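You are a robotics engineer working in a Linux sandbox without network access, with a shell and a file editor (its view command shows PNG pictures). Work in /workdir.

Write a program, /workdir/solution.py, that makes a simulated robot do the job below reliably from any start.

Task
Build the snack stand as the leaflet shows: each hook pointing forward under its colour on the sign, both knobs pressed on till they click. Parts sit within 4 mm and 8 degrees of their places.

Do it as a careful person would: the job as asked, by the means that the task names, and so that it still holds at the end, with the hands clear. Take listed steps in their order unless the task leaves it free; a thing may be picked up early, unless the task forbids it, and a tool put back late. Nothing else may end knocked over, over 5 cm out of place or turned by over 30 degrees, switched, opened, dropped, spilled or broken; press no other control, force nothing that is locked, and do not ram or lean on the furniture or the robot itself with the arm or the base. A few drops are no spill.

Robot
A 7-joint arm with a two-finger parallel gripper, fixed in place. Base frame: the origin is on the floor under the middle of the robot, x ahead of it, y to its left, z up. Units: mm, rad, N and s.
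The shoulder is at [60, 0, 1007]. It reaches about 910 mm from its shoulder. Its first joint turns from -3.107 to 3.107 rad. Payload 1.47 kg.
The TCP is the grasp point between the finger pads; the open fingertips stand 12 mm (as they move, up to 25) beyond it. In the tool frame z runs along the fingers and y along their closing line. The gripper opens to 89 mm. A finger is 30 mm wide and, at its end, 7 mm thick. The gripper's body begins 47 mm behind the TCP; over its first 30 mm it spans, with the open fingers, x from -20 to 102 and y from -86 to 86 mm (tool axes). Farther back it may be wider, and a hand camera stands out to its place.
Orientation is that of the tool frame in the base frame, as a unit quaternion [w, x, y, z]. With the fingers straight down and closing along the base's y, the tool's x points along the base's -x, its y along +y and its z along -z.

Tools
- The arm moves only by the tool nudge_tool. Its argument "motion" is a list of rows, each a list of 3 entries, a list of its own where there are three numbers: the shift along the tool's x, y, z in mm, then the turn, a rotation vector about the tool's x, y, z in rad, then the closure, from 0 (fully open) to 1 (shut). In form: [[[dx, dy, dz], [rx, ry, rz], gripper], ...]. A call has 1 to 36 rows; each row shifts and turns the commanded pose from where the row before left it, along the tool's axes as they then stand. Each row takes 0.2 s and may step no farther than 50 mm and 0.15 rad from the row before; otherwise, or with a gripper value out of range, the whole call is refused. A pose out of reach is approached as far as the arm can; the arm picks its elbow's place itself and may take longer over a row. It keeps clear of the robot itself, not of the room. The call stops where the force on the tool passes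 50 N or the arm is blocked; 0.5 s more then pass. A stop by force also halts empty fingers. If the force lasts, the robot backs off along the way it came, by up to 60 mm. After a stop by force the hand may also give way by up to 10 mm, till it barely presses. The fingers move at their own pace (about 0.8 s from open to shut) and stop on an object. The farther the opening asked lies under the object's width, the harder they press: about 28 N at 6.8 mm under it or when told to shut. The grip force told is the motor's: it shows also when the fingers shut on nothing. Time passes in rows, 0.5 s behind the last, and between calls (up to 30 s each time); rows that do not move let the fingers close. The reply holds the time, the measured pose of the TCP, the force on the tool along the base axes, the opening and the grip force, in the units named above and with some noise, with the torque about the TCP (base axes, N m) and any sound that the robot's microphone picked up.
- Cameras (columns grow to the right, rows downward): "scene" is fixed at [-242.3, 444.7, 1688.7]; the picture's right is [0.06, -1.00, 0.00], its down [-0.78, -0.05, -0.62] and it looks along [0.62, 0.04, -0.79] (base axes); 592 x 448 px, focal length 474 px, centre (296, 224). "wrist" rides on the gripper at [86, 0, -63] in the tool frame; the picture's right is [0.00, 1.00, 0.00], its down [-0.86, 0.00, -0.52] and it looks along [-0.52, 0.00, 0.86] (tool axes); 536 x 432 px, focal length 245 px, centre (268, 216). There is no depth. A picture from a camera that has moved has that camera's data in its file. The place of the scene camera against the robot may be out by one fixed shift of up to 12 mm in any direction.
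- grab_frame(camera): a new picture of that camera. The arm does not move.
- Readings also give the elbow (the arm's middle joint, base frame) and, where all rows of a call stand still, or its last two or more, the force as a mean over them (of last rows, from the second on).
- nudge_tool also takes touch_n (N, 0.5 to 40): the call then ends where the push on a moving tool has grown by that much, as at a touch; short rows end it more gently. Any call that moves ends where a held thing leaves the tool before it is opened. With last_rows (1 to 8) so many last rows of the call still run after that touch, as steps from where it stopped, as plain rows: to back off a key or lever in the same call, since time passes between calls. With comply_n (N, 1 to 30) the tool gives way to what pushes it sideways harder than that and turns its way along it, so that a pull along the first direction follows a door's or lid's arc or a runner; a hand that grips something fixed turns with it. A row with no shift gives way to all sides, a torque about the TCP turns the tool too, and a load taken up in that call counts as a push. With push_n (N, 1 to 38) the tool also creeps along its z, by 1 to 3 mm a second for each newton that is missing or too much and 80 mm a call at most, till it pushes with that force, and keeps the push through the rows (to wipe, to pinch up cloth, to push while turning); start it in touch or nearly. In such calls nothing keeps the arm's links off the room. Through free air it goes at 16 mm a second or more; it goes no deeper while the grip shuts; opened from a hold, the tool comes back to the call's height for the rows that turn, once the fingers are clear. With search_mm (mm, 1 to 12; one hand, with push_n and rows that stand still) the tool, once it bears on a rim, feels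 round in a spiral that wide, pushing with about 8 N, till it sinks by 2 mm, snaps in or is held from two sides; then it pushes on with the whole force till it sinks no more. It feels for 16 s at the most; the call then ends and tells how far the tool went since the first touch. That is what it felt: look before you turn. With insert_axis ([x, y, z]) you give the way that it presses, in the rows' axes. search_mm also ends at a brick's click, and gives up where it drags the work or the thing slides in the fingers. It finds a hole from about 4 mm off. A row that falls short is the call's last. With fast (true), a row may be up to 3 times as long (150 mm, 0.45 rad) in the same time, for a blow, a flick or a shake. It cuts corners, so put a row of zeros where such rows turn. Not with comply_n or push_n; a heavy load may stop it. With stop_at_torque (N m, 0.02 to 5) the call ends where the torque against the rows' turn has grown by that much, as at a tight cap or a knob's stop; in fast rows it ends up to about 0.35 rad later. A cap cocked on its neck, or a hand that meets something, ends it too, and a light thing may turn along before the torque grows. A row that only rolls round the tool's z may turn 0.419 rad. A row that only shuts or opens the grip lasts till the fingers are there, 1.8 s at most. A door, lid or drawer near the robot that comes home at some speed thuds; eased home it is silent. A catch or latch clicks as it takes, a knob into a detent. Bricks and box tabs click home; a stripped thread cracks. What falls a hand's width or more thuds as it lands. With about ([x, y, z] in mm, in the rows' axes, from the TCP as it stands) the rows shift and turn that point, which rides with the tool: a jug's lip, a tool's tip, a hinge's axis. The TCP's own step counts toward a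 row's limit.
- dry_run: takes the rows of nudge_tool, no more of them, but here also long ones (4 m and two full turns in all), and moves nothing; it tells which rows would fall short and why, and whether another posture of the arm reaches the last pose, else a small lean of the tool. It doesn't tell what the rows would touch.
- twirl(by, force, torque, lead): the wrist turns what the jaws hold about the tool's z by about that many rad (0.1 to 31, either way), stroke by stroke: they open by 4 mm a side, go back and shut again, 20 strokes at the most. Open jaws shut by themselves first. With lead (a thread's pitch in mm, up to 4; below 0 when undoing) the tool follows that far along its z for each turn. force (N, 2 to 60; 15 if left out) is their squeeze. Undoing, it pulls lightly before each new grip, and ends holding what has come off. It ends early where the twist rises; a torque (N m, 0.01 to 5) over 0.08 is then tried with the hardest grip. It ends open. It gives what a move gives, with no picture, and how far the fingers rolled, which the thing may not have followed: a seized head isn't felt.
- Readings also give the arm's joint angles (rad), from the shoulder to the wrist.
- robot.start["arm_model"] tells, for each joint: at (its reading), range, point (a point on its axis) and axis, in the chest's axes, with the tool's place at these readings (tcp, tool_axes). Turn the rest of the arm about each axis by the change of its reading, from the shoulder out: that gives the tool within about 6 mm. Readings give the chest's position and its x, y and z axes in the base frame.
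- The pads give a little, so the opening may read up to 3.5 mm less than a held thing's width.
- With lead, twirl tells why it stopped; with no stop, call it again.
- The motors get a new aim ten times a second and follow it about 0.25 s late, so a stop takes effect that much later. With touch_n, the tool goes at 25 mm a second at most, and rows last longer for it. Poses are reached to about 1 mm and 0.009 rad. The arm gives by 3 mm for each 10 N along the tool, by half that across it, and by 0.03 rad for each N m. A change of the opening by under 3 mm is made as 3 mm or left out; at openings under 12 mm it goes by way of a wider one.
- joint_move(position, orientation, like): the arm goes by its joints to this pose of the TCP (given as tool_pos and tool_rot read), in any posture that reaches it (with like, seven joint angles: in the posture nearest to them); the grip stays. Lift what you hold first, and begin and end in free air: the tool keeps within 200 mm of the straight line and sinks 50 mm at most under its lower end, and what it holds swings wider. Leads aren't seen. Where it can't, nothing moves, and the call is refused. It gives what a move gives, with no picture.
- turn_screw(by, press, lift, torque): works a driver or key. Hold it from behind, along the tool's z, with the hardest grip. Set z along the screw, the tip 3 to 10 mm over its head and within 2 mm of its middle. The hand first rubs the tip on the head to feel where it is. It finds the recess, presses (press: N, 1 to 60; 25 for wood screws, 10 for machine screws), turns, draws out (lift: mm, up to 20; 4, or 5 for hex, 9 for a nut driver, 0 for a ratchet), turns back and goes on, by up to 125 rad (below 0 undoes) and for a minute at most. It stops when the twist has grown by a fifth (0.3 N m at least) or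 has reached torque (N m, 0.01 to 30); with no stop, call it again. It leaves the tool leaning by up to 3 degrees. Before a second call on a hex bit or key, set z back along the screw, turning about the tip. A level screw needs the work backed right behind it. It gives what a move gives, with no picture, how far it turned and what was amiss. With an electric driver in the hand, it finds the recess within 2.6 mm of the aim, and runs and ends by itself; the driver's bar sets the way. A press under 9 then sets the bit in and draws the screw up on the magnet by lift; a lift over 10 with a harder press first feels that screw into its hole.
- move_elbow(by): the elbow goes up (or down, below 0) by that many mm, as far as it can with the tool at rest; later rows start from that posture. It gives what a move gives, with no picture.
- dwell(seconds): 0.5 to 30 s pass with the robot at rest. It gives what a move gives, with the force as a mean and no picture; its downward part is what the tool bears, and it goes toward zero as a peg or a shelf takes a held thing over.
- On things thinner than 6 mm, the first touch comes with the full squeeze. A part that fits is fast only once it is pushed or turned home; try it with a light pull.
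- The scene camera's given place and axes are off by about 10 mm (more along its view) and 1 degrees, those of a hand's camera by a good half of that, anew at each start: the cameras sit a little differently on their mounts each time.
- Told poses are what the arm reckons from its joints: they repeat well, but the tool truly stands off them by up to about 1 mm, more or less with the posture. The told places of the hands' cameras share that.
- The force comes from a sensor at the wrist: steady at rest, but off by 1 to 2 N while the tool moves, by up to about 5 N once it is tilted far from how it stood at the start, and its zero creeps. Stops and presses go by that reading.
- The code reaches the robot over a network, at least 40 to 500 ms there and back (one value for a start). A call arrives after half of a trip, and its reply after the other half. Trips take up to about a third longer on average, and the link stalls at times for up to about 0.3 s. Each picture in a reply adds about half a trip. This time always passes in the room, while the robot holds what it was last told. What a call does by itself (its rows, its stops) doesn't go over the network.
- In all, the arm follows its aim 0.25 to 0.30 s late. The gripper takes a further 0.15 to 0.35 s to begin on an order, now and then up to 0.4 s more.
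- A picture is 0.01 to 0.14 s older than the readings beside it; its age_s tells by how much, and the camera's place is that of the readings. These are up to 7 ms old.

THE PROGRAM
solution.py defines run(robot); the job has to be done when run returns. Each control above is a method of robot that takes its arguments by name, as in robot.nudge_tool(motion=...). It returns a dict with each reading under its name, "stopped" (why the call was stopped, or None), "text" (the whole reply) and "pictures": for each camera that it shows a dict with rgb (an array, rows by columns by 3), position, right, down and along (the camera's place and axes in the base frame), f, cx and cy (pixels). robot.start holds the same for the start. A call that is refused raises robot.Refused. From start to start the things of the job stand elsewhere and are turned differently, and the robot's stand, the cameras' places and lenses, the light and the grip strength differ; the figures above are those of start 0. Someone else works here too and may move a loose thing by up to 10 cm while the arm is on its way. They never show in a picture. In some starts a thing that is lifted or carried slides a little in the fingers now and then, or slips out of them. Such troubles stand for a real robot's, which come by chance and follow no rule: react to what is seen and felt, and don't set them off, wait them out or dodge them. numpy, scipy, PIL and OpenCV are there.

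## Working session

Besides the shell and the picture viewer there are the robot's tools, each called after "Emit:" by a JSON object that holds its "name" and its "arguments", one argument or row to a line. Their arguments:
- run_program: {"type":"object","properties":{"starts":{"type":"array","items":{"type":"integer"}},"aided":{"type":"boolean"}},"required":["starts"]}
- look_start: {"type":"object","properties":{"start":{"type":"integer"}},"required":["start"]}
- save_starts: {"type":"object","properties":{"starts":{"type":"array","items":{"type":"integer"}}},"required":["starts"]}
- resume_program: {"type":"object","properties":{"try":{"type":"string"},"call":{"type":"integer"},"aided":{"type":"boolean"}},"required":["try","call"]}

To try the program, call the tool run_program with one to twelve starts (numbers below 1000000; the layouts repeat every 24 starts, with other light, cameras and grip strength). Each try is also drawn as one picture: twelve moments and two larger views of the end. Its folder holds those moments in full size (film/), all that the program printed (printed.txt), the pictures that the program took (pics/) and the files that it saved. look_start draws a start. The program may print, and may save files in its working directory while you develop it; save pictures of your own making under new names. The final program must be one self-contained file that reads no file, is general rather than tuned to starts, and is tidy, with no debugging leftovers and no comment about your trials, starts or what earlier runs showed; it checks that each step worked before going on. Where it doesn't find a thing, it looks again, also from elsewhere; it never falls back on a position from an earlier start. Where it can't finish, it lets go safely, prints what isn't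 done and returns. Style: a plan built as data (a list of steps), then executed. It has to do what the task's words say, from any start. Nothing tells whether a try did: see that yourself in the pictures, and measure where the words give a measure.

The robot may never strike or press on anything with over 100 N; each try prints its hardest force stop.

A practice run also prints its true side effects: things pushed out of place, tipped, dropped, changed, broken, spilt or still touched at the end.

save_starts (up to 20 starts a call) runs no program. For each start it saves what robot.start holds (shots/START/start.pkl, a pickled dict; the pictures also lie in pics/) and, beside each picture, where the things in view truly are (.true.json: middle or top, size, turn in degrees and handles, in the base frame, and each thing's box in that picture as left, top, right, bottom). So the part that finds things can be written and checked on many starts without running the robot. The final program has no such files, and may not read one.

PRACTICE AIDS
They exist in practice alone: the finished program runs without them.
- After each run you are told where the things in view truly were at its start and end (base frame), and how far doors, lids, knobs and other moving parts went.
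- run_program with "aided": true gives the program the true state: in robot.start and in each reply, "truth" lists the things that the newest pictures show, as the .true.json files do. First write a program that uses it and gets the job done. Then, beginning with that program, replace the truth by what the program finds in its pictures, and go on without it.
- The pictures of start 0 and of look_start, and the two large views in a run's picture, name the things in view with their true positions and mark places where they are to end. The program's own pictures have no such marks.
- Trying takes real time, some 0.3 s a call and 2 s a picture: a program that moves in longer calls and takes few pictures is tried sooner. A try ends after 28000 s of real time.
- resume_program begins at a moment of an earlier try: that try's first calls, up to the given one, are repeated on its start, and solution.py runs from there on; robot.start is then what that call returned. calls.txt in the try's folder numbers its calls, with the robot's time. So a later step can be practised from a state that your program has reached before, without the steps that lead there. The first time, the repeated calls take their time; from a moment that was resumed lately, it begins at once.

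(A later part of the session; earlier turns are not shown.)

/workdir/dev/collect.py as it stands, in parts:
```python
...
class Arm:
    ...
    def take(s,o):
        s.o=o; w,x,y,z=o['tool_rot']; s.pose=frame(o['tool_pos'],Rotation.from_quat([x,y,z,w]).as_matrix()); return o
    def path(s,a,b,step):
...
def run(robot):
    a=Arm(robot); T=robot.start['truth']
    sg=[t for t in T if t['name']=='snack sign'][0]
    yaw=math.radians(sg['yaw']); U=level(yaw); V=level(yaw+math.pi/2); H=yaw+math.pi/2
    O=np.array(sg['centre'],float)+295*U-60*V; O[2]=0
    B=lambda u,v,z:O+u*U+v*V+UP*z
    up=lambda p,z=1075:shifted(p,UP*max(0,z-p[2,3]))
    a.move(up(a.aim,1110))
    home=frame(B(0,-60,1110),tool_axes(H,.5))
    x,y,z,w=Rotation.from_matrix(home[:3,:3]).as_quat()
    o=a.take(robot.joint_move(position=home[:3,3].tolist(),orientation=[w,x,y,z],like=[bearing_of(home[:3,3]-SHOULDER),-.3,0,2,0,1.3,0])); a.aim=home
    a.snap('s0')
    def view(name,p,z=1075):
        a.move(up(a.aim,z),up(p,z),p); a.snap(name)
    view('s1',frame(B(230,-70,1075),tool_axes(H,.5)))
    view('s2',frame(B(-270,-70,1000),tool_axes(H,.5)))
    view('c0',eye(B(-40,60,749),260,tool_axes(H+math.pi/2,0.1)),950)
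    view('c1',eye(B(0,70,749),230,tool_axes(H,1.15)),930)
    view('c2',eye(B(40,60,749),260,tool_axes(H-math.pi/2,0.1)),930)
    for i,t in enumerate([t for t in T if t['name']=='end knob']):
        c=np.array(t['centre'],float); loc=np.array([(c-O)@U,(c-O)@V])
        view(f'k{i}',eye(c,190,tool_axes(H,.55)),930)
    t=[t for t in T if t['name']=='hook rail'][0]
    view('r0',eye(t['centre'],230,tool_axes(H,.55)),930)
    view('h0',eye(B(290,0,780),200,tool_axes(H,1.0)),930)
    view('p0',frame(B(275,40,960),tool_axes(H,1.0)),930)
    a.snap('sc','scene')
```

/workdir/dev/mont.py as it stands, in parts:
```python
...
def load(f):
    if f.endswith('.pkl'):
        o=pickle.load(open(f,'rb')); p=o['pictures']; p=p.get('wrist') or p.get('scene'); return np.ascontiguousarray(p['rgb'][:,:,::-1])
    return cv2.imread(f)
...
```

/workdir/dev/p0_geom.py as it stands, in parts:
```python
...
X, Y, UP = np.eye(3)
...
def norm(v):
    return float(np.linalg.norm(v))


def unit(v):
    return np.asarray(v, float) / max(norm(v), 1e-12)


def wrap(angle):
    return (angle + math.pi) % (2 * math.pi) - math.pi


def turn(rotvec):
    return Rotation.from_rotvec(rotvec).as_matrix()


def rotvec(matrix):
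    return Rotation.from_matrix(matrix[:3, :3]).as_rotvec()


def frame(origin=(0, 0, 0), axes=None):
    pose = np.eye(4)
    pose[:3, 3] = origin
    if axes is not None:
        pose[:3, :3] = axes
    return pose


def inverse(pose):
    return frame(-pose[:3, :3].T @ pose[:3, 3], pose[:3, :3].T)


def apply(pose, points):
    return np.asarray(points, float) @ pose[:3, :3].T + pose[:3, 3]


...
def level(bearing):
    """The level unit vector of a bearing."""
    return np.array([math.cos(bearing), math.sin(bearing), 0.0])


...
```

View /workdir/v/m.png

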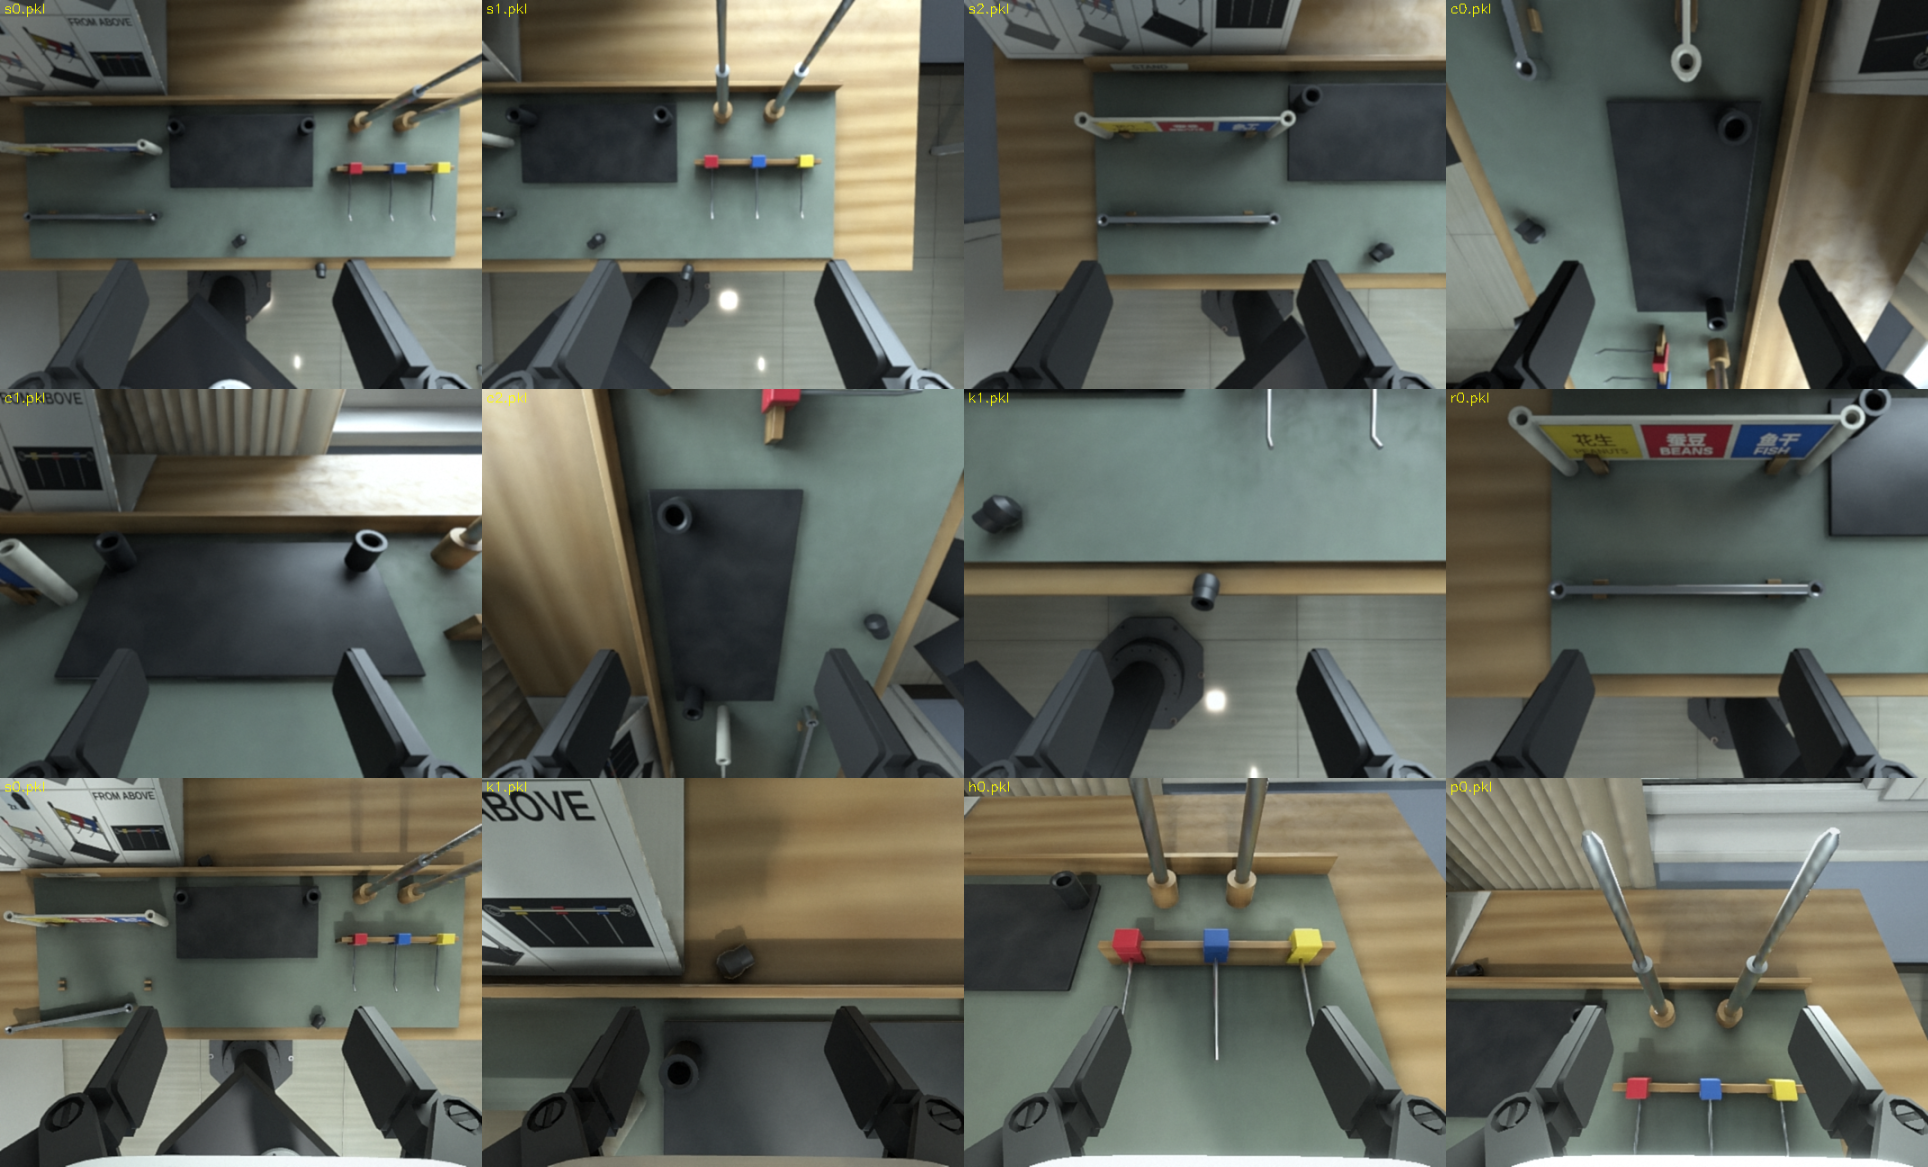

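```bash
cd /workdir
cat > dev/p1_shape.py <<'EOF'

# ---------------------------------------------------------------- shapes

SKIN = 0.2


class Block:
    """A box between two corners."""

    def __init__(self, low, high):
        self.low, self.high = np.array(low, float), np.array(high, float)

    def corners(self):
        return np.array([np.where(k, self.high, self.low) for k in np.ndindex(2, 2, 2)])

    def outline(self, eye):
        c = self.corners()
        return [c[[i, i + bit]] for i in range(8) for bit in (1, 2, 4) if not i & bit]

    def hides(self, points, eye):
        ray = eye - points
        ray[np.abs(ray) < 1e-9] = 1e-9
        a, b = (self.low + SKIN - points) / ray, (self.high - SKIN - points) / ray
        return np.maximum(np.minimum(a, b).max(1), 0) < np.minimum(np.maximum(a, b).min(1), 1)


class Turned:
    """A solid of revolution; the profile lists (height, radius) along the axis."""

    def __init__(self, base, profile, axis=UP, rims=None):
        self.base, self.axis, self.profile = np.array(base, float), unit(axis), profile
        self.rims = profile if rims is None else rims
        self.side = unit(np.cross(self.axis, [0.36, 0.8, 0.1]))
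        self.spans = [(a, b) for a, b in zip(profile, profile[1:]) if b[0] > a[0]]

    def circle(self, height, radius, count=25):
        angle = np.linspace(0, 2 * math.pi, count)[:, None]
        across = np.cos(angle) * self.side + np.sin(angle) * np.cross(self.axis, self.side)
        return self.base + height * self.axis + radius * across

    def corners(self):
        return np.vstack([self.circle(h, r, 13) for h, r in self.profile])

    def outline(self, eye):
        lines = [self.circle(h, r) for h, r in self.rims]
        height = (eye - self.base) @ self.axis
        out = eye - self.base - height * self.axis
        for (h0, r0), (h1, r1) in self.spans:
            cos = (r0 + (r1 - r0) * (height - h0) / (h1 - h0)) / max(norm(out), 1e-9)
            if abs(cos) < 1:
                for sin in (math.sqrt(1 - cos * cos), -math.sqrt(1 - cos * cos)):
                    way = cos * unit(out) + sin * np.cross(self.axis, unit(out))
                    lines.append(self.base + np.outer([h0, h1], self.axis) + np.outer([r0, r1], way))
        return lines

    def hides(self, points, eye):
        start, ray = points - self.base, eye - points
        h, rise = start @ self.axis, ray @ self.axis + 1e-9
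        start, ray = start - np.outer(h, self.axis), ray - np.outer(rise, self.axis)
        hidden = np.zeros(len(points), bool)
        for (h0, r0), (h1, r1) in self.spans:
            slope = (r1 - r0) / (h1 - h0)
            ta, tb = (h0 + SKIN - h) / rise, (h1 - SKIN - h) / rise
            t0, t1 = np.maximum(np.minimum(ta, tb), 0), np.minimum(np.maximum(ta, tb), 1)
            radius, growth = r0 - SKIN + slope * (h - h0), slope * rise
            a = (ray * ray).sum(1) - growth ** 2 + 1e-12
            b = (start * ray).sum(1) - radius * growth
            c = (start * start).sum(1) - radius ** 2
            for t in (t0, t1, np.clip(-b / a, t0, t1)):
                hidden |= (t0 < t1) & (a * t * t + 2 * b * t + c < 0)
        return hidden


class Shape:
    """Solids, and marks (polylines) that show on their faces."""

    def __init__(self, solids, marks=(), screens=()):
        self.solids, self.screens = list(solids), list(screens)
        self.marks = [np.array(m, float) for m in marks]
        self.corners = np.vstack([s.corners() for s in self.solids + self.screens])
        self.middle = (self.corners.min(0) + self.corners.max(0)) / 2

    def outline(self, eye, pitch):
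        """Points along the edges seen from the eye, pitch radians apart, with their tangents."""
        points, tangents = [], []
        for line in [e for s in self.solids for e in s.outline(eye)] + self.marks:
            legs = np.diff(line, axis=0)
            sight = line[:-1] + legs / 2 - eye
            seen = np.linalg.norm(np.cross(legs, sight), axis=1) / (sight * sight).sum(1)
            run = np.r_[0, np.cumsum(seen + 1e-9)]
            count = min(int(run[-1] / pitch + 0.3), 40)
            at = (np.arange(count) + 0.5) * run[-1] / max(count, 1)
            leg = np.searchsorted(run, at) - 1
            points.append(line[leg] + legs[leg] * ((at - run[leg]) / np.diff(run)[leg])[:, None])
            tangents.append(legs[leg] / np.linalg.norm(legs[leg], axis=1, keepdims=True))
        return np.vstack(points), np.vstack(tangents)

    def hides(self, points, eye):
        hidden = np.zeros(len(points), bool)
        for solid in self.solids + self.screens:
            hidden |= solid.hides(points, eye)
        return hidden


def ring(centre, radius):
    return Turned(centre, [(0, radius)]).circle(0, radius)

EOF
cat > dev/p3_vision.py <<'EOF'

# ---------------------------------------------------------------- seeing

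@dataclass
class Body:
    """A shape at a pose in the room or, when held, in the tool frame."""
    shape: Shape
    pose: np.ndarray
    held: bool = False

    def seen_in(self, view):
        return view.tool @ self.pose if self.held else self.pose

    @property
    def middle(self):
        return apply(self.pose, self.shape.middle)


@dataclass
class Mount:
    """How a camera truly sits, in the frame in which it is said to sit."""
    pose: np.ndarray = field(default_factory=frame)


class View:
    """One picture with its camera, and the tool's pose and opening when it was taken."""

    def __init__(self, picture, mount, tool=None, opening=0.0):
        self.rgb = np.asarray(picture["rgb"], np.float32)
        self.focal = float(picture["f"])
        self.centre = np.array([picture["cx"], picture["cy"]]) - 0.5
        axes = np.array([picture[k] for k in ("right", "down", "along")], float).T
        self.told = frame(picture["position"], Rotation.from_matrix(axes).as_matrix())
        self.mount, self.tool = mount, tool
        self.hand = [] if tool is None else [Body(hand_shape(opening), frame(), True)]
        self.soft = cv2.GaussianBlur(self.rgb, (0, 0), 0.8)
        light = cv2.GaussianBlur(self.rgb.mean(2), (0, 0), 5)
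        self.gain = 1 / (0.035 * light + 1.2)
        self.slopes = [cv2.Scharr(self.soft, -1, *d, scale=1 / 32) for d in ((1, 0), (0, 1))]

    @property
    def pose(self):
        return self.told @ self.mount.pose

    @property
    def eye(self):
        return self.pose[:3, 3]

    def project(self, points):
        local = apply(inverse(self.pose), points)
        return local[..., :2] / np.maximum(local[..., 2:], 1e-3) * self.focal + self.centre

    def rays(self, pixels):
        flat = (np.asarray(pixels, float) - self.centre) / self.focal
        return np.concatenate([flat, np.ones_like(flat[..., :1])], -1) @ self.pose[:3, :3].T

    def on_level(self, pixels, height):
        rays = self.rays(pixels)
        return self.eye + rays * (height - self.eye[2]) / np.minimum(rays[..., 2:], -1e-3)

    def shows(self, points, others=()):
        """Which of the points lie in the picture, hidden neither by the hand nor by the others."""
        pixels = self.project(points)
        clear = ((pixels > 3) & (pixels < np.array(self.rgb.shape[1::-1]) - 4)).all(1)
        for body in [*self.hand, *others]:
            if clear.any():
                into = inverse(body.seen_in(self))
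                clear[clear] = ~body.shape.hides(apply(into, points[clear]), apply(into, self.eye))
        return clear

    def sample(self, image, pixels, order=cv2.INTER_LINEAR):
        return cv2.remap(image, np.asarray(pixels, np.float32), None, order, borderMode=cv2.BORDER_REPLICATE)

    def edges(self, body, others=(), spacing=3.0):
        """The body's visible edge points: in the room, in the picture, and their normals there."""
        pose = body.seen_in(self)
        points, tangents = body.shape.outline(apply(inverse(pose), self.eye), spacing / self.focal)
        points, tangents = apply(pose, points), tangents @ pose[:3, :3].T
        clear = self.shows(points, [body, *(o for o in others if o is not body)])
        points, tangents = points[clear], tangents[clear]
        pixels = self.project(points)
        along = self.project(points + 0.1 * tangents) - pixels
        along /= np.linalg.norm(along, axis=1, keepdims=True) + 1e-12
        return points, pixels, along[:, ::-1] * [1, -1]

    def contrast(self, pixels, normals):
        """How strong an edge runs across each normal at the pixels (one row for each normal)."""
        gx, gy = (self.sample(s, pixels, cv2.INTER_CUBIC) for s in self.slopes)
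        nx, ny = normals[:, 0, None, None], normals[:, 1, None, None]
        across = np.sqrt(((gx * nx + gy * ny) ** 2).mean(2))
        along = np.sqrt(((gx * ny - gy * nx) ** 2).mean(2))
        return across, along

    def crossings(self, pixels, normals, reach):
        """Offsets along the normals at which the picture has edges, and their clearness (0 to 1)."""
        steps = np.arange(-reach - 1, reach + 2.0)
        across, along = self.contrast(pixels[:, None] + steps[:, None] * normals[:, None], normals)
        before, here, after = across[:, :-2], across[:, 1:-1], across[:, 2:]
        offsets = steps[1:-1] + np.clip((after - before) / (2 * (2 * here - before - after) + 1e-9), -0.5, 0.5)
        clear = np.maximum(here - 1.2 * along[:, 1:-1], 0) * self.sample(self.gain, pixels[:, None])
        return offsets, (here >= before) * (here > after) * clear ** 2 / (clear ** 2 + 1)

    def sensitivity(self, points, normals, pivot, axes):
        """Pixels moved along the normals for a shift along, and a turn about, the axes."""
        local = apply(inverse(self.pose), points)
        push = np.c_[normals, -(normals * local[:, :2]).sum(1) / local[:, 2]] * (self.focal / local[:, 2:])
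        push = push @ self.pose[:3, :3].T
        return np.c_[push @ axes, np.cross(points - pivot, push) @ axes]


class Freedom:
    """How far a body or a mount may be off: shifts (mm) and turns (rad) in axes at a pivot."""

    def __init__(self, owner, shifts=(0, 0, 0), turns=(0, 0, 0), pivot=(0, 0, 0), axes=None):
        self.owner, self.start = owner, owner.pose
        self.hub = frame(apply(owner.pose, pivot), owner.pose[:3, :3] if axes is None else axes)
        spread = np.r_[shifts, turns].astype(float)
        self.spread = np.diag(spread)[:, spread > 0]

    def set(self, amounts):
        step = self.spread @ amounts
        self.owner.pose = self.hub @ frame(step[:3], turn(step[3:])) @ inverse(self.hub) @ self.start
        self.pivot = apply(self.hub, step[:3])

    def effect(self, view, body, points, normals):
        if self.owner is view.mount:
            base, sign = view.told, -1
        else:
            base, sign = view.tool if body.held else frame(), self.owner is body
        axes = base[:3, :3] @ self.hub[:3, :3]
        return sign * view.sensitivity(points, normals, apply(base, self.pivot), axes) @ self.spread


def agreement(moves, offsets, clearness, blur):
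    return clearness * np.exp(-0.5 * ((offsets - moves[:, None]) / blur) ** 2)


def settle(slopes, offsets, clearness, known, step, blurs):
    """Robust least squares from a first step; gives the step and how well the edges then agree."""
    for blur in blurs:
        votes = agreement(slopes @ step, offsets, clearness, blur)
        total = votes.sum(1) + 1e-9
        weighted = slopes.T * (total / (total + 0.5) / blur ** 2)
        step = np.linalg.solve(weighted @ slopes + np.eye(len(step)),
                               weighted @ ((votes * offsets).sum(1) / total) - known)
    score = agreement(slopes @ step, offsets, clearness, blurs[-1]).max(1).sum()
    return step, score - 0.5 * norm(known + step) ** 2


def promising_steps(slopes, offsets, clearness, reach, count):
    """The best of many trial steps, scored against widened edges."""
    blur = max(1.2, reach / 8)
    grid = np.arange(-reach - 1, reach + 2)
    table = np.stack([agreement(np.full(len(slopes), g), offsets, clearness, blur).max(1) for g in grid], 1)
    table[:, [0, -1]] = 0
    rows = np.arange(0, len(slopes), 1 + len(slopes) // 500)
    random = np.random.default_rng(0)
    steps = np.zeros((1, slopes.shape[1]))
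    for width in (1.0, 0.4, 0.15):
        seeds = steps[random.integers(len(steps), size=1500)]
        steps = np.vstack([steps, seeds + width * random.normal(size=seeds.shape)])
        cells = np.clip(np.rint(steps @ slopes[rows].T).astype(int) + reach + 1, 0, len(grid) - 1)
        steps = steps[np.argsort(0.5 * (steps ** 2).sum(1) - table[rows, cells].sum(1))[:40]]
    return steps[::len(steps) // count], blur


def fit(views, bodies, freedoms, others=(), reach=8):
    """Moves what is free until the bodies' edges lie on those of the pictures."""
    sizes = np.cumsum([f.spread.shape[1] for f in freedoms])
    amounts = np.zeros(sizes[-1])
    for span in (reach, 4, 3, 0):
        for freedom, part in zip(freedoms, np.split(amounts, sizes[:-1])):
            freedom.set(part)
        found = []
        for view in views if span else ():
            for body in bodies:
                points, pixels, normals = view.edges(body, [*bodies, *others])
                if len(points):
                    slopes = np.hstack([f.effect(view, body, points, normals) for f in freedoms])
                    found.append((slopes, *view.crossings(pixels, normals, span)))
        if not found:
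            break
        slopes, offsets, clearness = (np.vstack(column) for column in zip(*found))
        steps, blurs = [0 * amounts], [1.2, 0.9, 0.8, 0.8]
        if span > 4:
            steps, blur = promising_steps(slopes, offsets, clearness, span, 5)
            blurs = np.geomspace(blur, 1.0, 6)
        tries = [settle(slopes, offsets, clearness, amounts, step, blurs) for step in steps]
        amounts = amounts + max(tries, key=lambda t: t[1])[0]


def support(views, body, others=()):
    """The share of a body's visible edges that the pictures bear out, and the count of points."""
    marks = [np.zeros(0)]
    for view in views:
        points, pixels, normals = view.edges(body, others)
        if len(points):
            marks.append(agreement(np.zeros(len(points)), *view.crossings(pixels, normals, 2), 0.8).max(1))
    marks = np.concatenate(marks)
    return marks.sum() / (len(marks) + 5), len(marks)

EOF
cat > dev/tools.py <<'EOF'
import pickle,json,sys,glob,time
def load_view(f,mount,cam='wrist'):
    o=pickle.load(open(f,'rb'))
    w,x,y,z=o['tool_rot']; T=frame(o['tool_pos'],Rotation.from_quat([x,y,z,w]).as_matrix())
    if cam not in o['pictures']: cam='scene'
    v=View(o['pictures'][cam],mount,T if cam=='wrist' else None,o['opening']); v.truth=o.get('truth'); v.name=f; return v
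def draw(view,bodies,others=(),box=None,scale=2,gamma=.7,spacing=3):
    im=(255*(np.clip(view.rgb,0,255)/255)**gamma).astype(np.uint8)[:,:,::-1]
    x0,y0,x1,y1=box or (0,0,im.shape[1],im.shape[0])
    im=cv2.copyMakeBorder(im,300,300,300,300,cv2.BORDER_CONSTANT)[y0+300:y1+300,x0+300:x1+300]
    im=cv2.resize(im,None,fx=scale,fy=scale,interpolation=cv2.INTER_CUBIC)
    for b in bodies:
        pts,px,n=view.edges(b,[*bodies,*others],spacing)
        for p in px:
            q=((p-[x0,y0]+.5)*scale-.5)*16
            cv2.circle(im,(int(q[0]),int(q[1])),int(16*(1 if scale>2.5 else .6)),(0,0,255),-1,cv2.LINE_AA,4)
    return im
def zoom(view,bodies,at,r=40,size=400,others=(),**k):
    c=np.clip(np.round(view.project(np.array([at],float))[0]).astype(int),-200,700)
    return draw(view,bodies,others,(c[0]-r,c[1]-r,c[0]+r,c[1]+r),size/(2*r),**k)
def sheet(ims,cols=3,out='/workdir/v/m.png'):
    h=max(i.shape[0] for i in ims); w=max(i.shape[1] for i in ims); rows=(len(ims)+cols-1)//cols
    M=np.zeros((rows*h,cols*w,3),np.uint8)
    for k,i in enumerate(ims): M[k//cols*h:k//cols*h+i.shape[0],k%cols*w:k%cols*w+i.shape[1]]=i
    cv2.imwrite(out,M)
def true_board(start):
    T=json.load(open(f'/workdir/shots/{start%24}/pics/000_scene.true.json'))['things']
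    sg=[t for t in T if t['name']=='snack sign'][0]; yaw=math.radians(sg['yaw']); U=level(yaw); V=level(yaw+math.pi/2)
    O=np.array(sg['centre'],float)+295*U-60*V
    u,v=O@U,O@V
    return yaw,O,T
np.set_printoptions(suppress=True,precision=2,linewidth=160)
EOF
python3 - <<'EOF'
exec(open('/workdir/dev/p0_geom.py').read()); exec(open('/workdir/dev/tools.py').read())
for s in range(24):
    yaw,O,T=true_board(s); U=level(yaw); V=level(yaw+math.pi/2)
    P=[np.array(t['centre'],float) for t in T if t['name']=='stand post']
    print(s,round(O@U,1),round(O@V,1),[ (round(p@U,1),round(p@V,1)) for p in P], ' loose:',[(t['name'][-4:],round((t['centre']-O)@U),round((t['centre']-O)@V),round(math.degrees(wrap(math.radians(t['yaw'])-yaw)))) for t in T if t['name'] in('hook rail','end knob')])
EOF
```

```text
0 -30.3 584.9 [(np.float64(200.1), np.float64(695.1)), (np.float64(289.2), np.float64(695.1))]  loose: [('rail', -343, -32, -168), ('knob', 87, -56, 98), ('knob', 144, -58, 103)]
1 19.9 585.6 [(np.float64(249.6), np.float64(695.1)), (np.float64(340.1), np.float64(695.1))]  loose: [('rail', -347, -84, -178), ('knob', -2, -144, -84), ('knob', 80, -125, -105)]
2 70.0 435.0 [(np.float64(300.0), np.float64(545.0)), (np.float64(390.0), np.float64(545.0))]  loose: [('rail', -338, -123, -176), ('knob', -72, -124, 95), ('knob', 188, -159, -122)]
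3 19.9 534.7 [(np.float64(250.3), np.float64(644.9)), (np.float64(339.4), np.float64(644.9))]  loose: [('rail', -334, 97, 2), ('knob', 124, -106, 23), ('knob', 76, -77, -60)]
4 19.9 585.6 [(np.float64(249.6), np.float64(695.1)), (np.float64(340.1), np.float64(695.1))]  loose: [('rail', -311, -14, -168), ('knob', 12, -132, 52), ('knob', 71, -131, 138)]
5 70.1 535.4 [(np.float64(299.8), np.float64(644.9)), (np.float64(390.3), np.float64(644.9))]  loose: [('rail', -295, -70, 0), ('knob', -4, -123, -145), ('knob', 161, -185, -37)]
6 19.9 534.7 [(np.float64(250.3), np.float64(644.9)), (np.float64(339.4), np.float64(644.9))]  loose: [('rail', -295, -70, 0), ('knob', -100, -155, -136), ('knob', 103, -134, 129)]
7 19.9 534.7 [(np.float64(250.3), np.float64(644.9)), (np.float64(339.4), np.float64(644.9))]  loose: [('rail', -376, -49, 22), ('knob', 50, -73, 5), ('knob', -135, -148, 68)]
8 -80.5 534.7 [(np.float64(149.9), np.float64(644.9)), (np.float64(239.7), np.float64(645.6))]  loose: [('rail', -284, -74, -27), ('knob', 97, -65, 107), ('knob', 147, -81, 95)]
9 -30.3 584.9 [(np.float64(200.1), np.float64(695.1)), (np.float64(290.6), np.float64(695.1))]  loose: [('rail', -363, -18, 12), ('knob', -139, -138, -120), ('knob', 78, -139, -72)]
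10 19.9 585.6 [(np.float64(249.6), np.float64(695.1)), (np.float64(340.1), np.float64(695.1))]  loose: [('rail', -342, -108, -160), ('knob', 61, -52, 14), ('knob', -99, -120, 160)]
11 19.9 585.6 [(np.float64(249.6), np.float64(695.1)), (np.float64(340.1), np.float64(695.1))]  loose: [('rail', -351, -132, -7), ('knob', 199, -112, -20), ('knob', 252, -71, 14)]
12 20.0 485.0 [(np.float64(250.0), np.float64(595.0)), (np.float64(340.0), np.float64(595.0))]  loose: [('rail', -323, -125, -15), ('knob', -117, -152, -17), ('knob', 41, -133, -109)]
13 19.9 585.6 [(np.float64(249.6), np.float64(695.1)), (np.float64(340.1), np.float64(695.1))]  loose: [('rail', -328, -4, -172), ('knob', 122, -108, -175), ('knob', 170, -130, 83)]
14 70.1 584.9 [(np.float64(300.5), np.float64(695.1)), (np.float64(389.6), np.float64(695.1))]  loose: [('rail', -376, -1, -10), ('knob', 134, -156, -162), ('knob', -149, -107, -152)]
15 19.9 534.7 [(np.float64(250.3), np.float64(644.9)), (np.float64(339.4), np.float64(644.9))]  loose: [('rail', -311, -60, 20), ('knob', 40, -100, -60), ('knob', -127, -113, -35)]
16 -30.3 535.4 [(np.float64(199.4), np.float64(644.9)), (np.float64(289.9), np.float64(644.9))]  loose: [('rail', -342, -35, -10), ('knob', -94, -107, -25), ('knob', 145, -124, 115)]
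17 -30.3 535.4 [(np.float64(199.4), np.float64(644.9)), (np.float64(289.9), np.float64(644.9))]  loose: [('rail', -361, -137, 10), ('knob', 146, -144, -124), ('knob', -84, 179, 72)]
18 -80.5 485.2 [(np.float64(149.9), np.float64(595.4)), (np.float64(239.7), np.float64(594.7))]  loose: [('rail', -290, -130, -1), ('knob', 160, -149, 147), ('knob', 212, -119, 36)]
19 -80.0 435.0 [(np.float64(150.0), np.float64(545.0)), (np.float64(240.0), np.float64(545.0))]  loose: [('rail', -328, -108, 3), ('knob', -112, -128, 141), ('knob', 169, -144, -179)]
20 19.9 585.6 [(np.float64(249.6), np.float64(695.1)), (np.float64(340.1), np.float64(695.1))]  loose: [('rail', -349, -108, -151), ('knob', 165, -84, -107), ('knob', 254, -116, 68)]
21 19.9 585.6 [(np.float64(249.6), np.float64(695.1)), (np.float64(340.1), np.float64(695.1))]  loose: [('rail', -306, -81, -53), ('knob', 105, -90, -4), ('knob', 170, -90, -87)]
22 19.9 534.7 [(np.float64(250.3), np.float64(644.9)), (np.float64(339.4), np.float64(644.9))]  loose: [('rail', -361, 97, 178), ('knob', 10, -123, 13), ('knob', -224, -187, -98)]
23 -130.0 435.0 [(np.float64(100.0), np.float64(545.0)), (np.float64(190.0), np.float64(545.0))]  loose: [('rail', -261, -92, -19), ('knob', 183, -117, -2), ('knob', 115, -111, -153)]
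```

```bash
cd /workdir; python3 - <<'EOF'
s=open('dev/tools.py').read()
s=s.replace("""    u,v=O@U,O@V
    return yaw,O,T""","""    u,v=round(O@U/10)*10,round(O@V/5)*5
    return frame(u*U+v*V+749*UP,turn(UP*yaw))""")
open('dev/tools.py','w').write(s)
EOF
cat > dev/param.py <<'EOF'
D=dict(lip0=152,lip1=160,lipz=34,lipu=440,bar0=185,bar1=395,barv0=16,barv1=24,barz=36,cupr=14,cupz=30,
 fu=145,fv0=-125,fv1=20,fz=4,sr=13,sz=38,sc=10,sb=8.2,sd=1.8,
 pr=8,psh=160,pt=4,pc=257,ptip=1.5,
 hw=11,hd0=-10,hd1=10,hz0=-31,wz=-25,wy=-88,wy2=-100,wz2=-18,wr=1.6,
 rr=8.6,rz=22,rt=4,rb0=0,rb1=22,rc=5.8,rh=4.3,rd=1.5,
 gr=8.6,gz=70,gt=2.5,gb0=22,gb1=68,gc=5.8,gh=4.3,gp=78,gpw=36,gp0=25,gp1=65,
 kr0=9,k1=10,kr1=10,k2=22,kr2=11.5,k3=28,kr3=7,kc=5.5)
def models(D):
    d=type('d',(),D); M={}
    M['board']=Shape([Block((-440,-160,-9),(440,160,0)),Block((-d.lipu,d.lip0,0),(d.lipu,d.lip1,d.lipz)),Block((d.bar0,d.barv0,0),(d.bar1,d.barv1,d.barz))]+[Turned((u,110,0),[(0,d.cupr),(d.cupz,d.cupr)]) for u in (230,320)])
    M['foot']=Shape([Block((-d.fu,d.fv0,0),(d.fu,d.fv1,d.fz))]+[Turned((u,0,0),[(d.fz,d.sr),(d.sz,d.sr)]) for u in (-125,125)],[ring((u,0,d.sz),d.sc) for u in (-125,125)]+[ring((u,0,d.sz-.0),d.sb) for u in (-125,125)])
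    M['post']=Shape([Turned((0,0,0),[(0,d.pr),(d.psh,d.pr),(d.psh,d.pt),(d.pc,d.pt),(263,d.ptip)])])
    e=np.array([0,d.wy2-d.wy,d.wz2-d.wz])
    M['hook']=Shape([Block((-d.hw,d.hd0,d.hz0),(d.hw,d.hd1,0)),Turned((0,d.hd0,d.wz),[(0,d.wr),(d.hd0-d.wy,d.wr)],-Y,[]),Turned((0,d.wy,d.wz),[(0,d.wr),(norm(e),d.wr)],e,[(norm(e),d.wr)])])
    M['rail']=Shape([Block((-117,-d.rt,d.rb0),(117,d.rt,d.rb1))]+[Turned((u,0,0),[(0,d.rr),(d.rz,d.rr)]) for u in (-125,125)],[ring((u,0,d.rz),r) for u in (-125,125) for r in (d.rc,d.rh)])
    rect=lambda u:[(u+a*d.gpw,-d.gt,z) for a,z in ((-1,d.gp0),(1,d.gp0),(1,d.gp1),(-1,d.gp1),(-1,d.gp0))]
    M['sign']=Shape([Block((-117,-d.gt,d.gb0),(117,d.gt,d.gb1))]+[Turned((u,0,0),[(0,d.gr),(d.gz,d.gr)]) for u in (-125,125)],[ring((u,0,d.gz),r) for u in (-125,125) for r in (d.gc,d.gh)]+[rect(u) for u in (-d.gp,0,d.gp)])
    M['knob']=Shape([Turned((0,0,0),[(0,d.kr0),(d.k1,d.kr0),(d.k1,d.kr1),(d.k2,d.kr2),(d.k3,d.kr3)])],[ring((0,0,0),d.kc)])
    return M
def hand_shape(opening):
    h=opening/2; tip=12+13*math.sqrt(max(0,1-opening/89))
    S=[Block((-22,-55,-150),(22,55,-46))]
    for s in (-1,1):
        for (x,y0,y1,z0,z1) in ((17,-1,10,-40,tip+2),(17,0,24,-50,tip-32),(10,0,45,-50,tip-42)):
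            S.append(Block((-x,min(s*(h+y0),s*(h+y1)),z0),(x,max(s*(h+y0),s*(h+y1)),z1)))
    return Shape([],screens=S)
def scene(B,M):
    S={'board':Body(M['board'],B),'foot':Body(M['foot'],B@frame((0,110,0))),'sign':Body(M['sign'],B@frame((-295,60,0)))}
    for i,u in enumerate((230,320)): S[f'post{i}']=Body(M['post'],B@frame((u,110,0)))
    for i,u in enumerate((210,290,370)): S[f'hook{i}']=Body(M['hook'],B@frame((u,20,45),turn(X*.035)))
    return S
EOF
cat > dev/env.py <<'EOF'
for f in ('p0_geom','p1_shape','param','p3_vision','tools'): exec(open(f'/workdir/dev/{f}.py').read())
EOF
cat > dev/t1.py <<'EOF'
exec(open('/workdir/dev/env.py').read())
st=17; mount=Mount(); V={n:load_view(f'/workdir/runs/006_start{st}/{n}.pkl',mount) for n in 's0 s1 s2 c0 c1 c2 r0 h0 p0 k0 k1'.split()}
S=scene(true_board(st),models(D))
t=time.time()
for reach in (12,6):
    fit([V[n] for n in ('s0','s1','s2','c0','c1','c2')],[S['board'],S['foot'],S['sign']],[Freedom(mount,[4]*3,[.008]*3)],list(S.values()),reach)
    print(mount.pose[:3,3],rotvec(mount.pose)*1000,time.time()-t)
sheet([draw(V[n],list(S.values()),scale=1.8,spacing=5) for n in ('s2','c1','h0','p0')],2)
EOF
python3 dev/t1.py
```

```text
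Traceback (most recent call last):
  File "/workdir/dev/t1.py", line 2, in <module>
    st=17; mount=Mount(); V={n:load_view(f'/workdir/runs/006_start{st}/{n}.pkl',mount) for n in 's0 s1 s2 c0 c1 c2 r0 h0 p0 k0 k1'.split()}
                               ~~~~~~~~~^^^^^^^^^^^^^^^^^^^^^^^^^^^^^^^^^^^^^^^^^^^^^^
  File "<string>", line 4, in load_view
KeyError: 'tool_rot'
```

View /workdir/v/m.png

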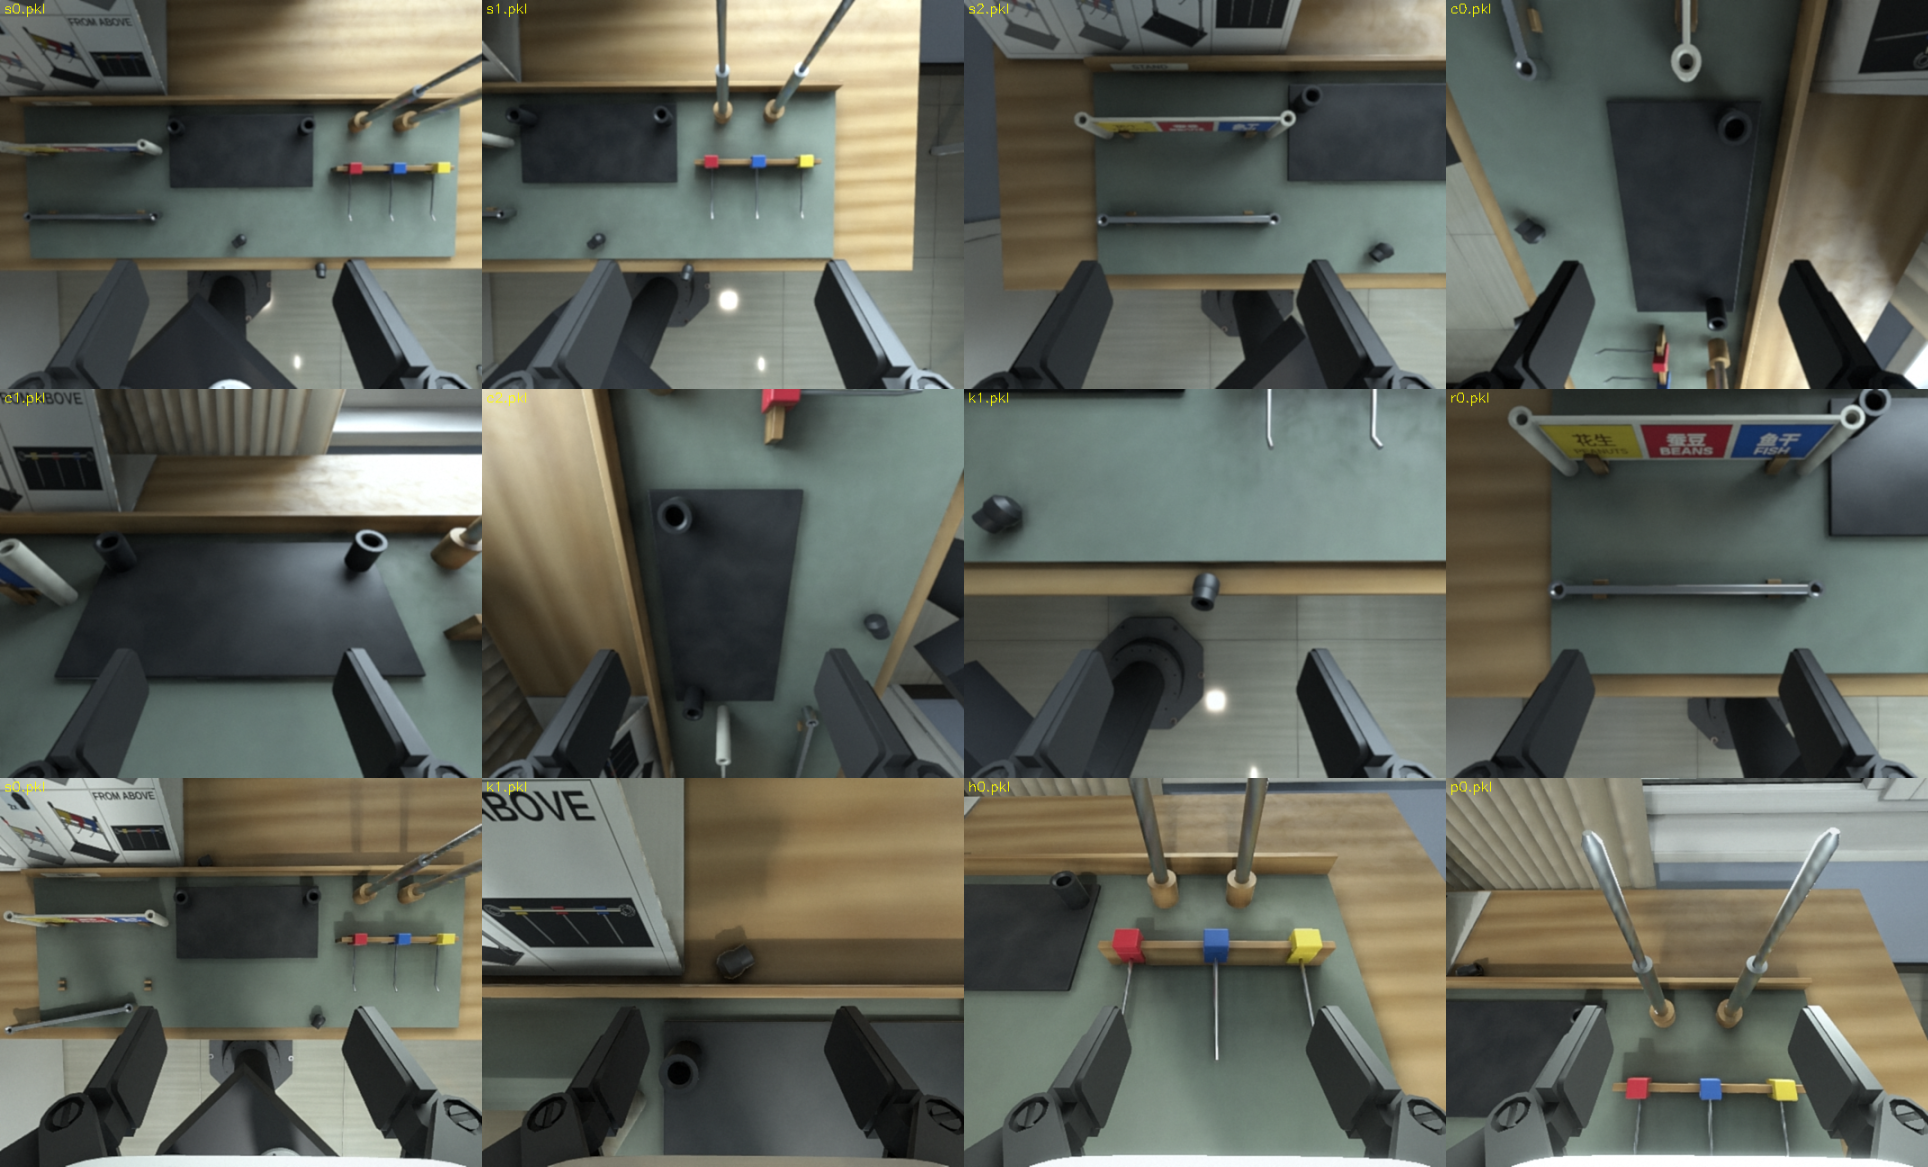

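```bash
cd /workdir; python3 - <<'EOF'
import pickle
o=pickle.load(open('runs/006_start17/s0.pkl','rb')); print(o.keys(), o['text'])
s=open('dev/tools.py').read()
s=s.replace("""    w,x,y,z=o['tool_rot']; T=frame(o['tool_pos'],Rotation.from_quat([x,y,z,w]).as_matrix())
    if cam not in o['pictures']: cam='scene'
    v=View(o['pictures'][cam],mount,T if cam=='wrist' else None,o['opening']);""","""    if cam not in o['pictures']: cam='scene'
    cp=lambda p:frame(p['position'],Rotation.from_matrix(np.array([p['right'],p['down'],p['along']]).T).as_matrix())
    if 'tool' in o: T=o['tool']
    else:
        s0=pickle.load(open('/workdir/shots/%d/start.pkl'%int(f.split('_start')[1].split('/')[0]),'rb'))
        w,x,y,z=s0['tool_rot']; T0=frame(s0['tool_pos'],Rotation.from_quat([x,y,z,w]).as_matrix())
        T=cp(o['pictures'][cam])@inverse(cp(s0['pictures']['wrist']))@T0
    v=View(o['pictures'][cam],mount,T if cam=='wrist' else None,o.get('opening',88.7));""")
open('dev/tools.py','w').write(s)
exec(open('/workdir/dev/env.py').read())
for i in range(0,24,2):
    s0=pickle.load(open(f'shots/{i}/start.pkl','rb')); p=s0['pictures']['wrist']
    w,x,y,z=s0['tool_rot']; T0=frame(s0['tool_pos'],Rotation.from_quat([x,y,z,w]).as_matrix())
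    C=inverse(T0)@frame(p['position'],np.array([p['right'],p['down'],p['along']]).T); print(i,C[:3,3],np.round(C[:3,2]*1000),np.round(C[:3,0]*1000))
EOF
python3 dev/t1.py
```

```text
dict_keys(['stopped', 'text', 'taken', 'truth', 'pictures']) taken
0 [ 87.4  -0.7 -62.4] [-519.   -3.  855.] [  -3. 1000.    2.]
2 [ 86.6    0.83 -62.9 ] [-517.   -0.  856.] [   1. 1000.    1.]
4 [ 87.33  -0.53 -62.63] [-518.   -1.  855.] [  -1. 1000.    0.]
6 [ 86.9   -0.73 -62.7 ] [-516.   -1.  857.] [  -1. 1000.    0.]
8 [ 86.6    0.65 -62.5 ] [-518.   -1.  855.] [  -2. 1000.   -0.]
10 [ 85.8  -1.  -62.3] [-517.   -0.  856.] [   0. 1000.    1.]
12 [ 86.3  -1.1 -62.7] [-517.    1.  856.] [   0. 1000.   -1.]
14 [ 85.7   -1.37 -62.5 ] [-518.    0.  856.] [   1. 1000.    0.]
16 [ 86.2   -0.57 -62.8 ] [-517.   -0.  856.] [   2. 1000.    1.]
18 [ 85.6   0.5 -62.6] [-517.    1.  856.] [   2. 1000.   -1.]
20 [ 86.52  -1.2  -62.52] [-516.    0.  857.] [   2. 1000.    1.]
22 [ 86.1   -0.83 -62.5 ] [-516.   -2.  856.] [  -2. 1000.    0.]
[-6.14 12.06  0.52] [ -7.17 -11.53   1.5 ] 0.30246782302856445
[-6.21 12.94  0.59] [ -5.07 -11.34   1.47] 0.5708696842193604
```

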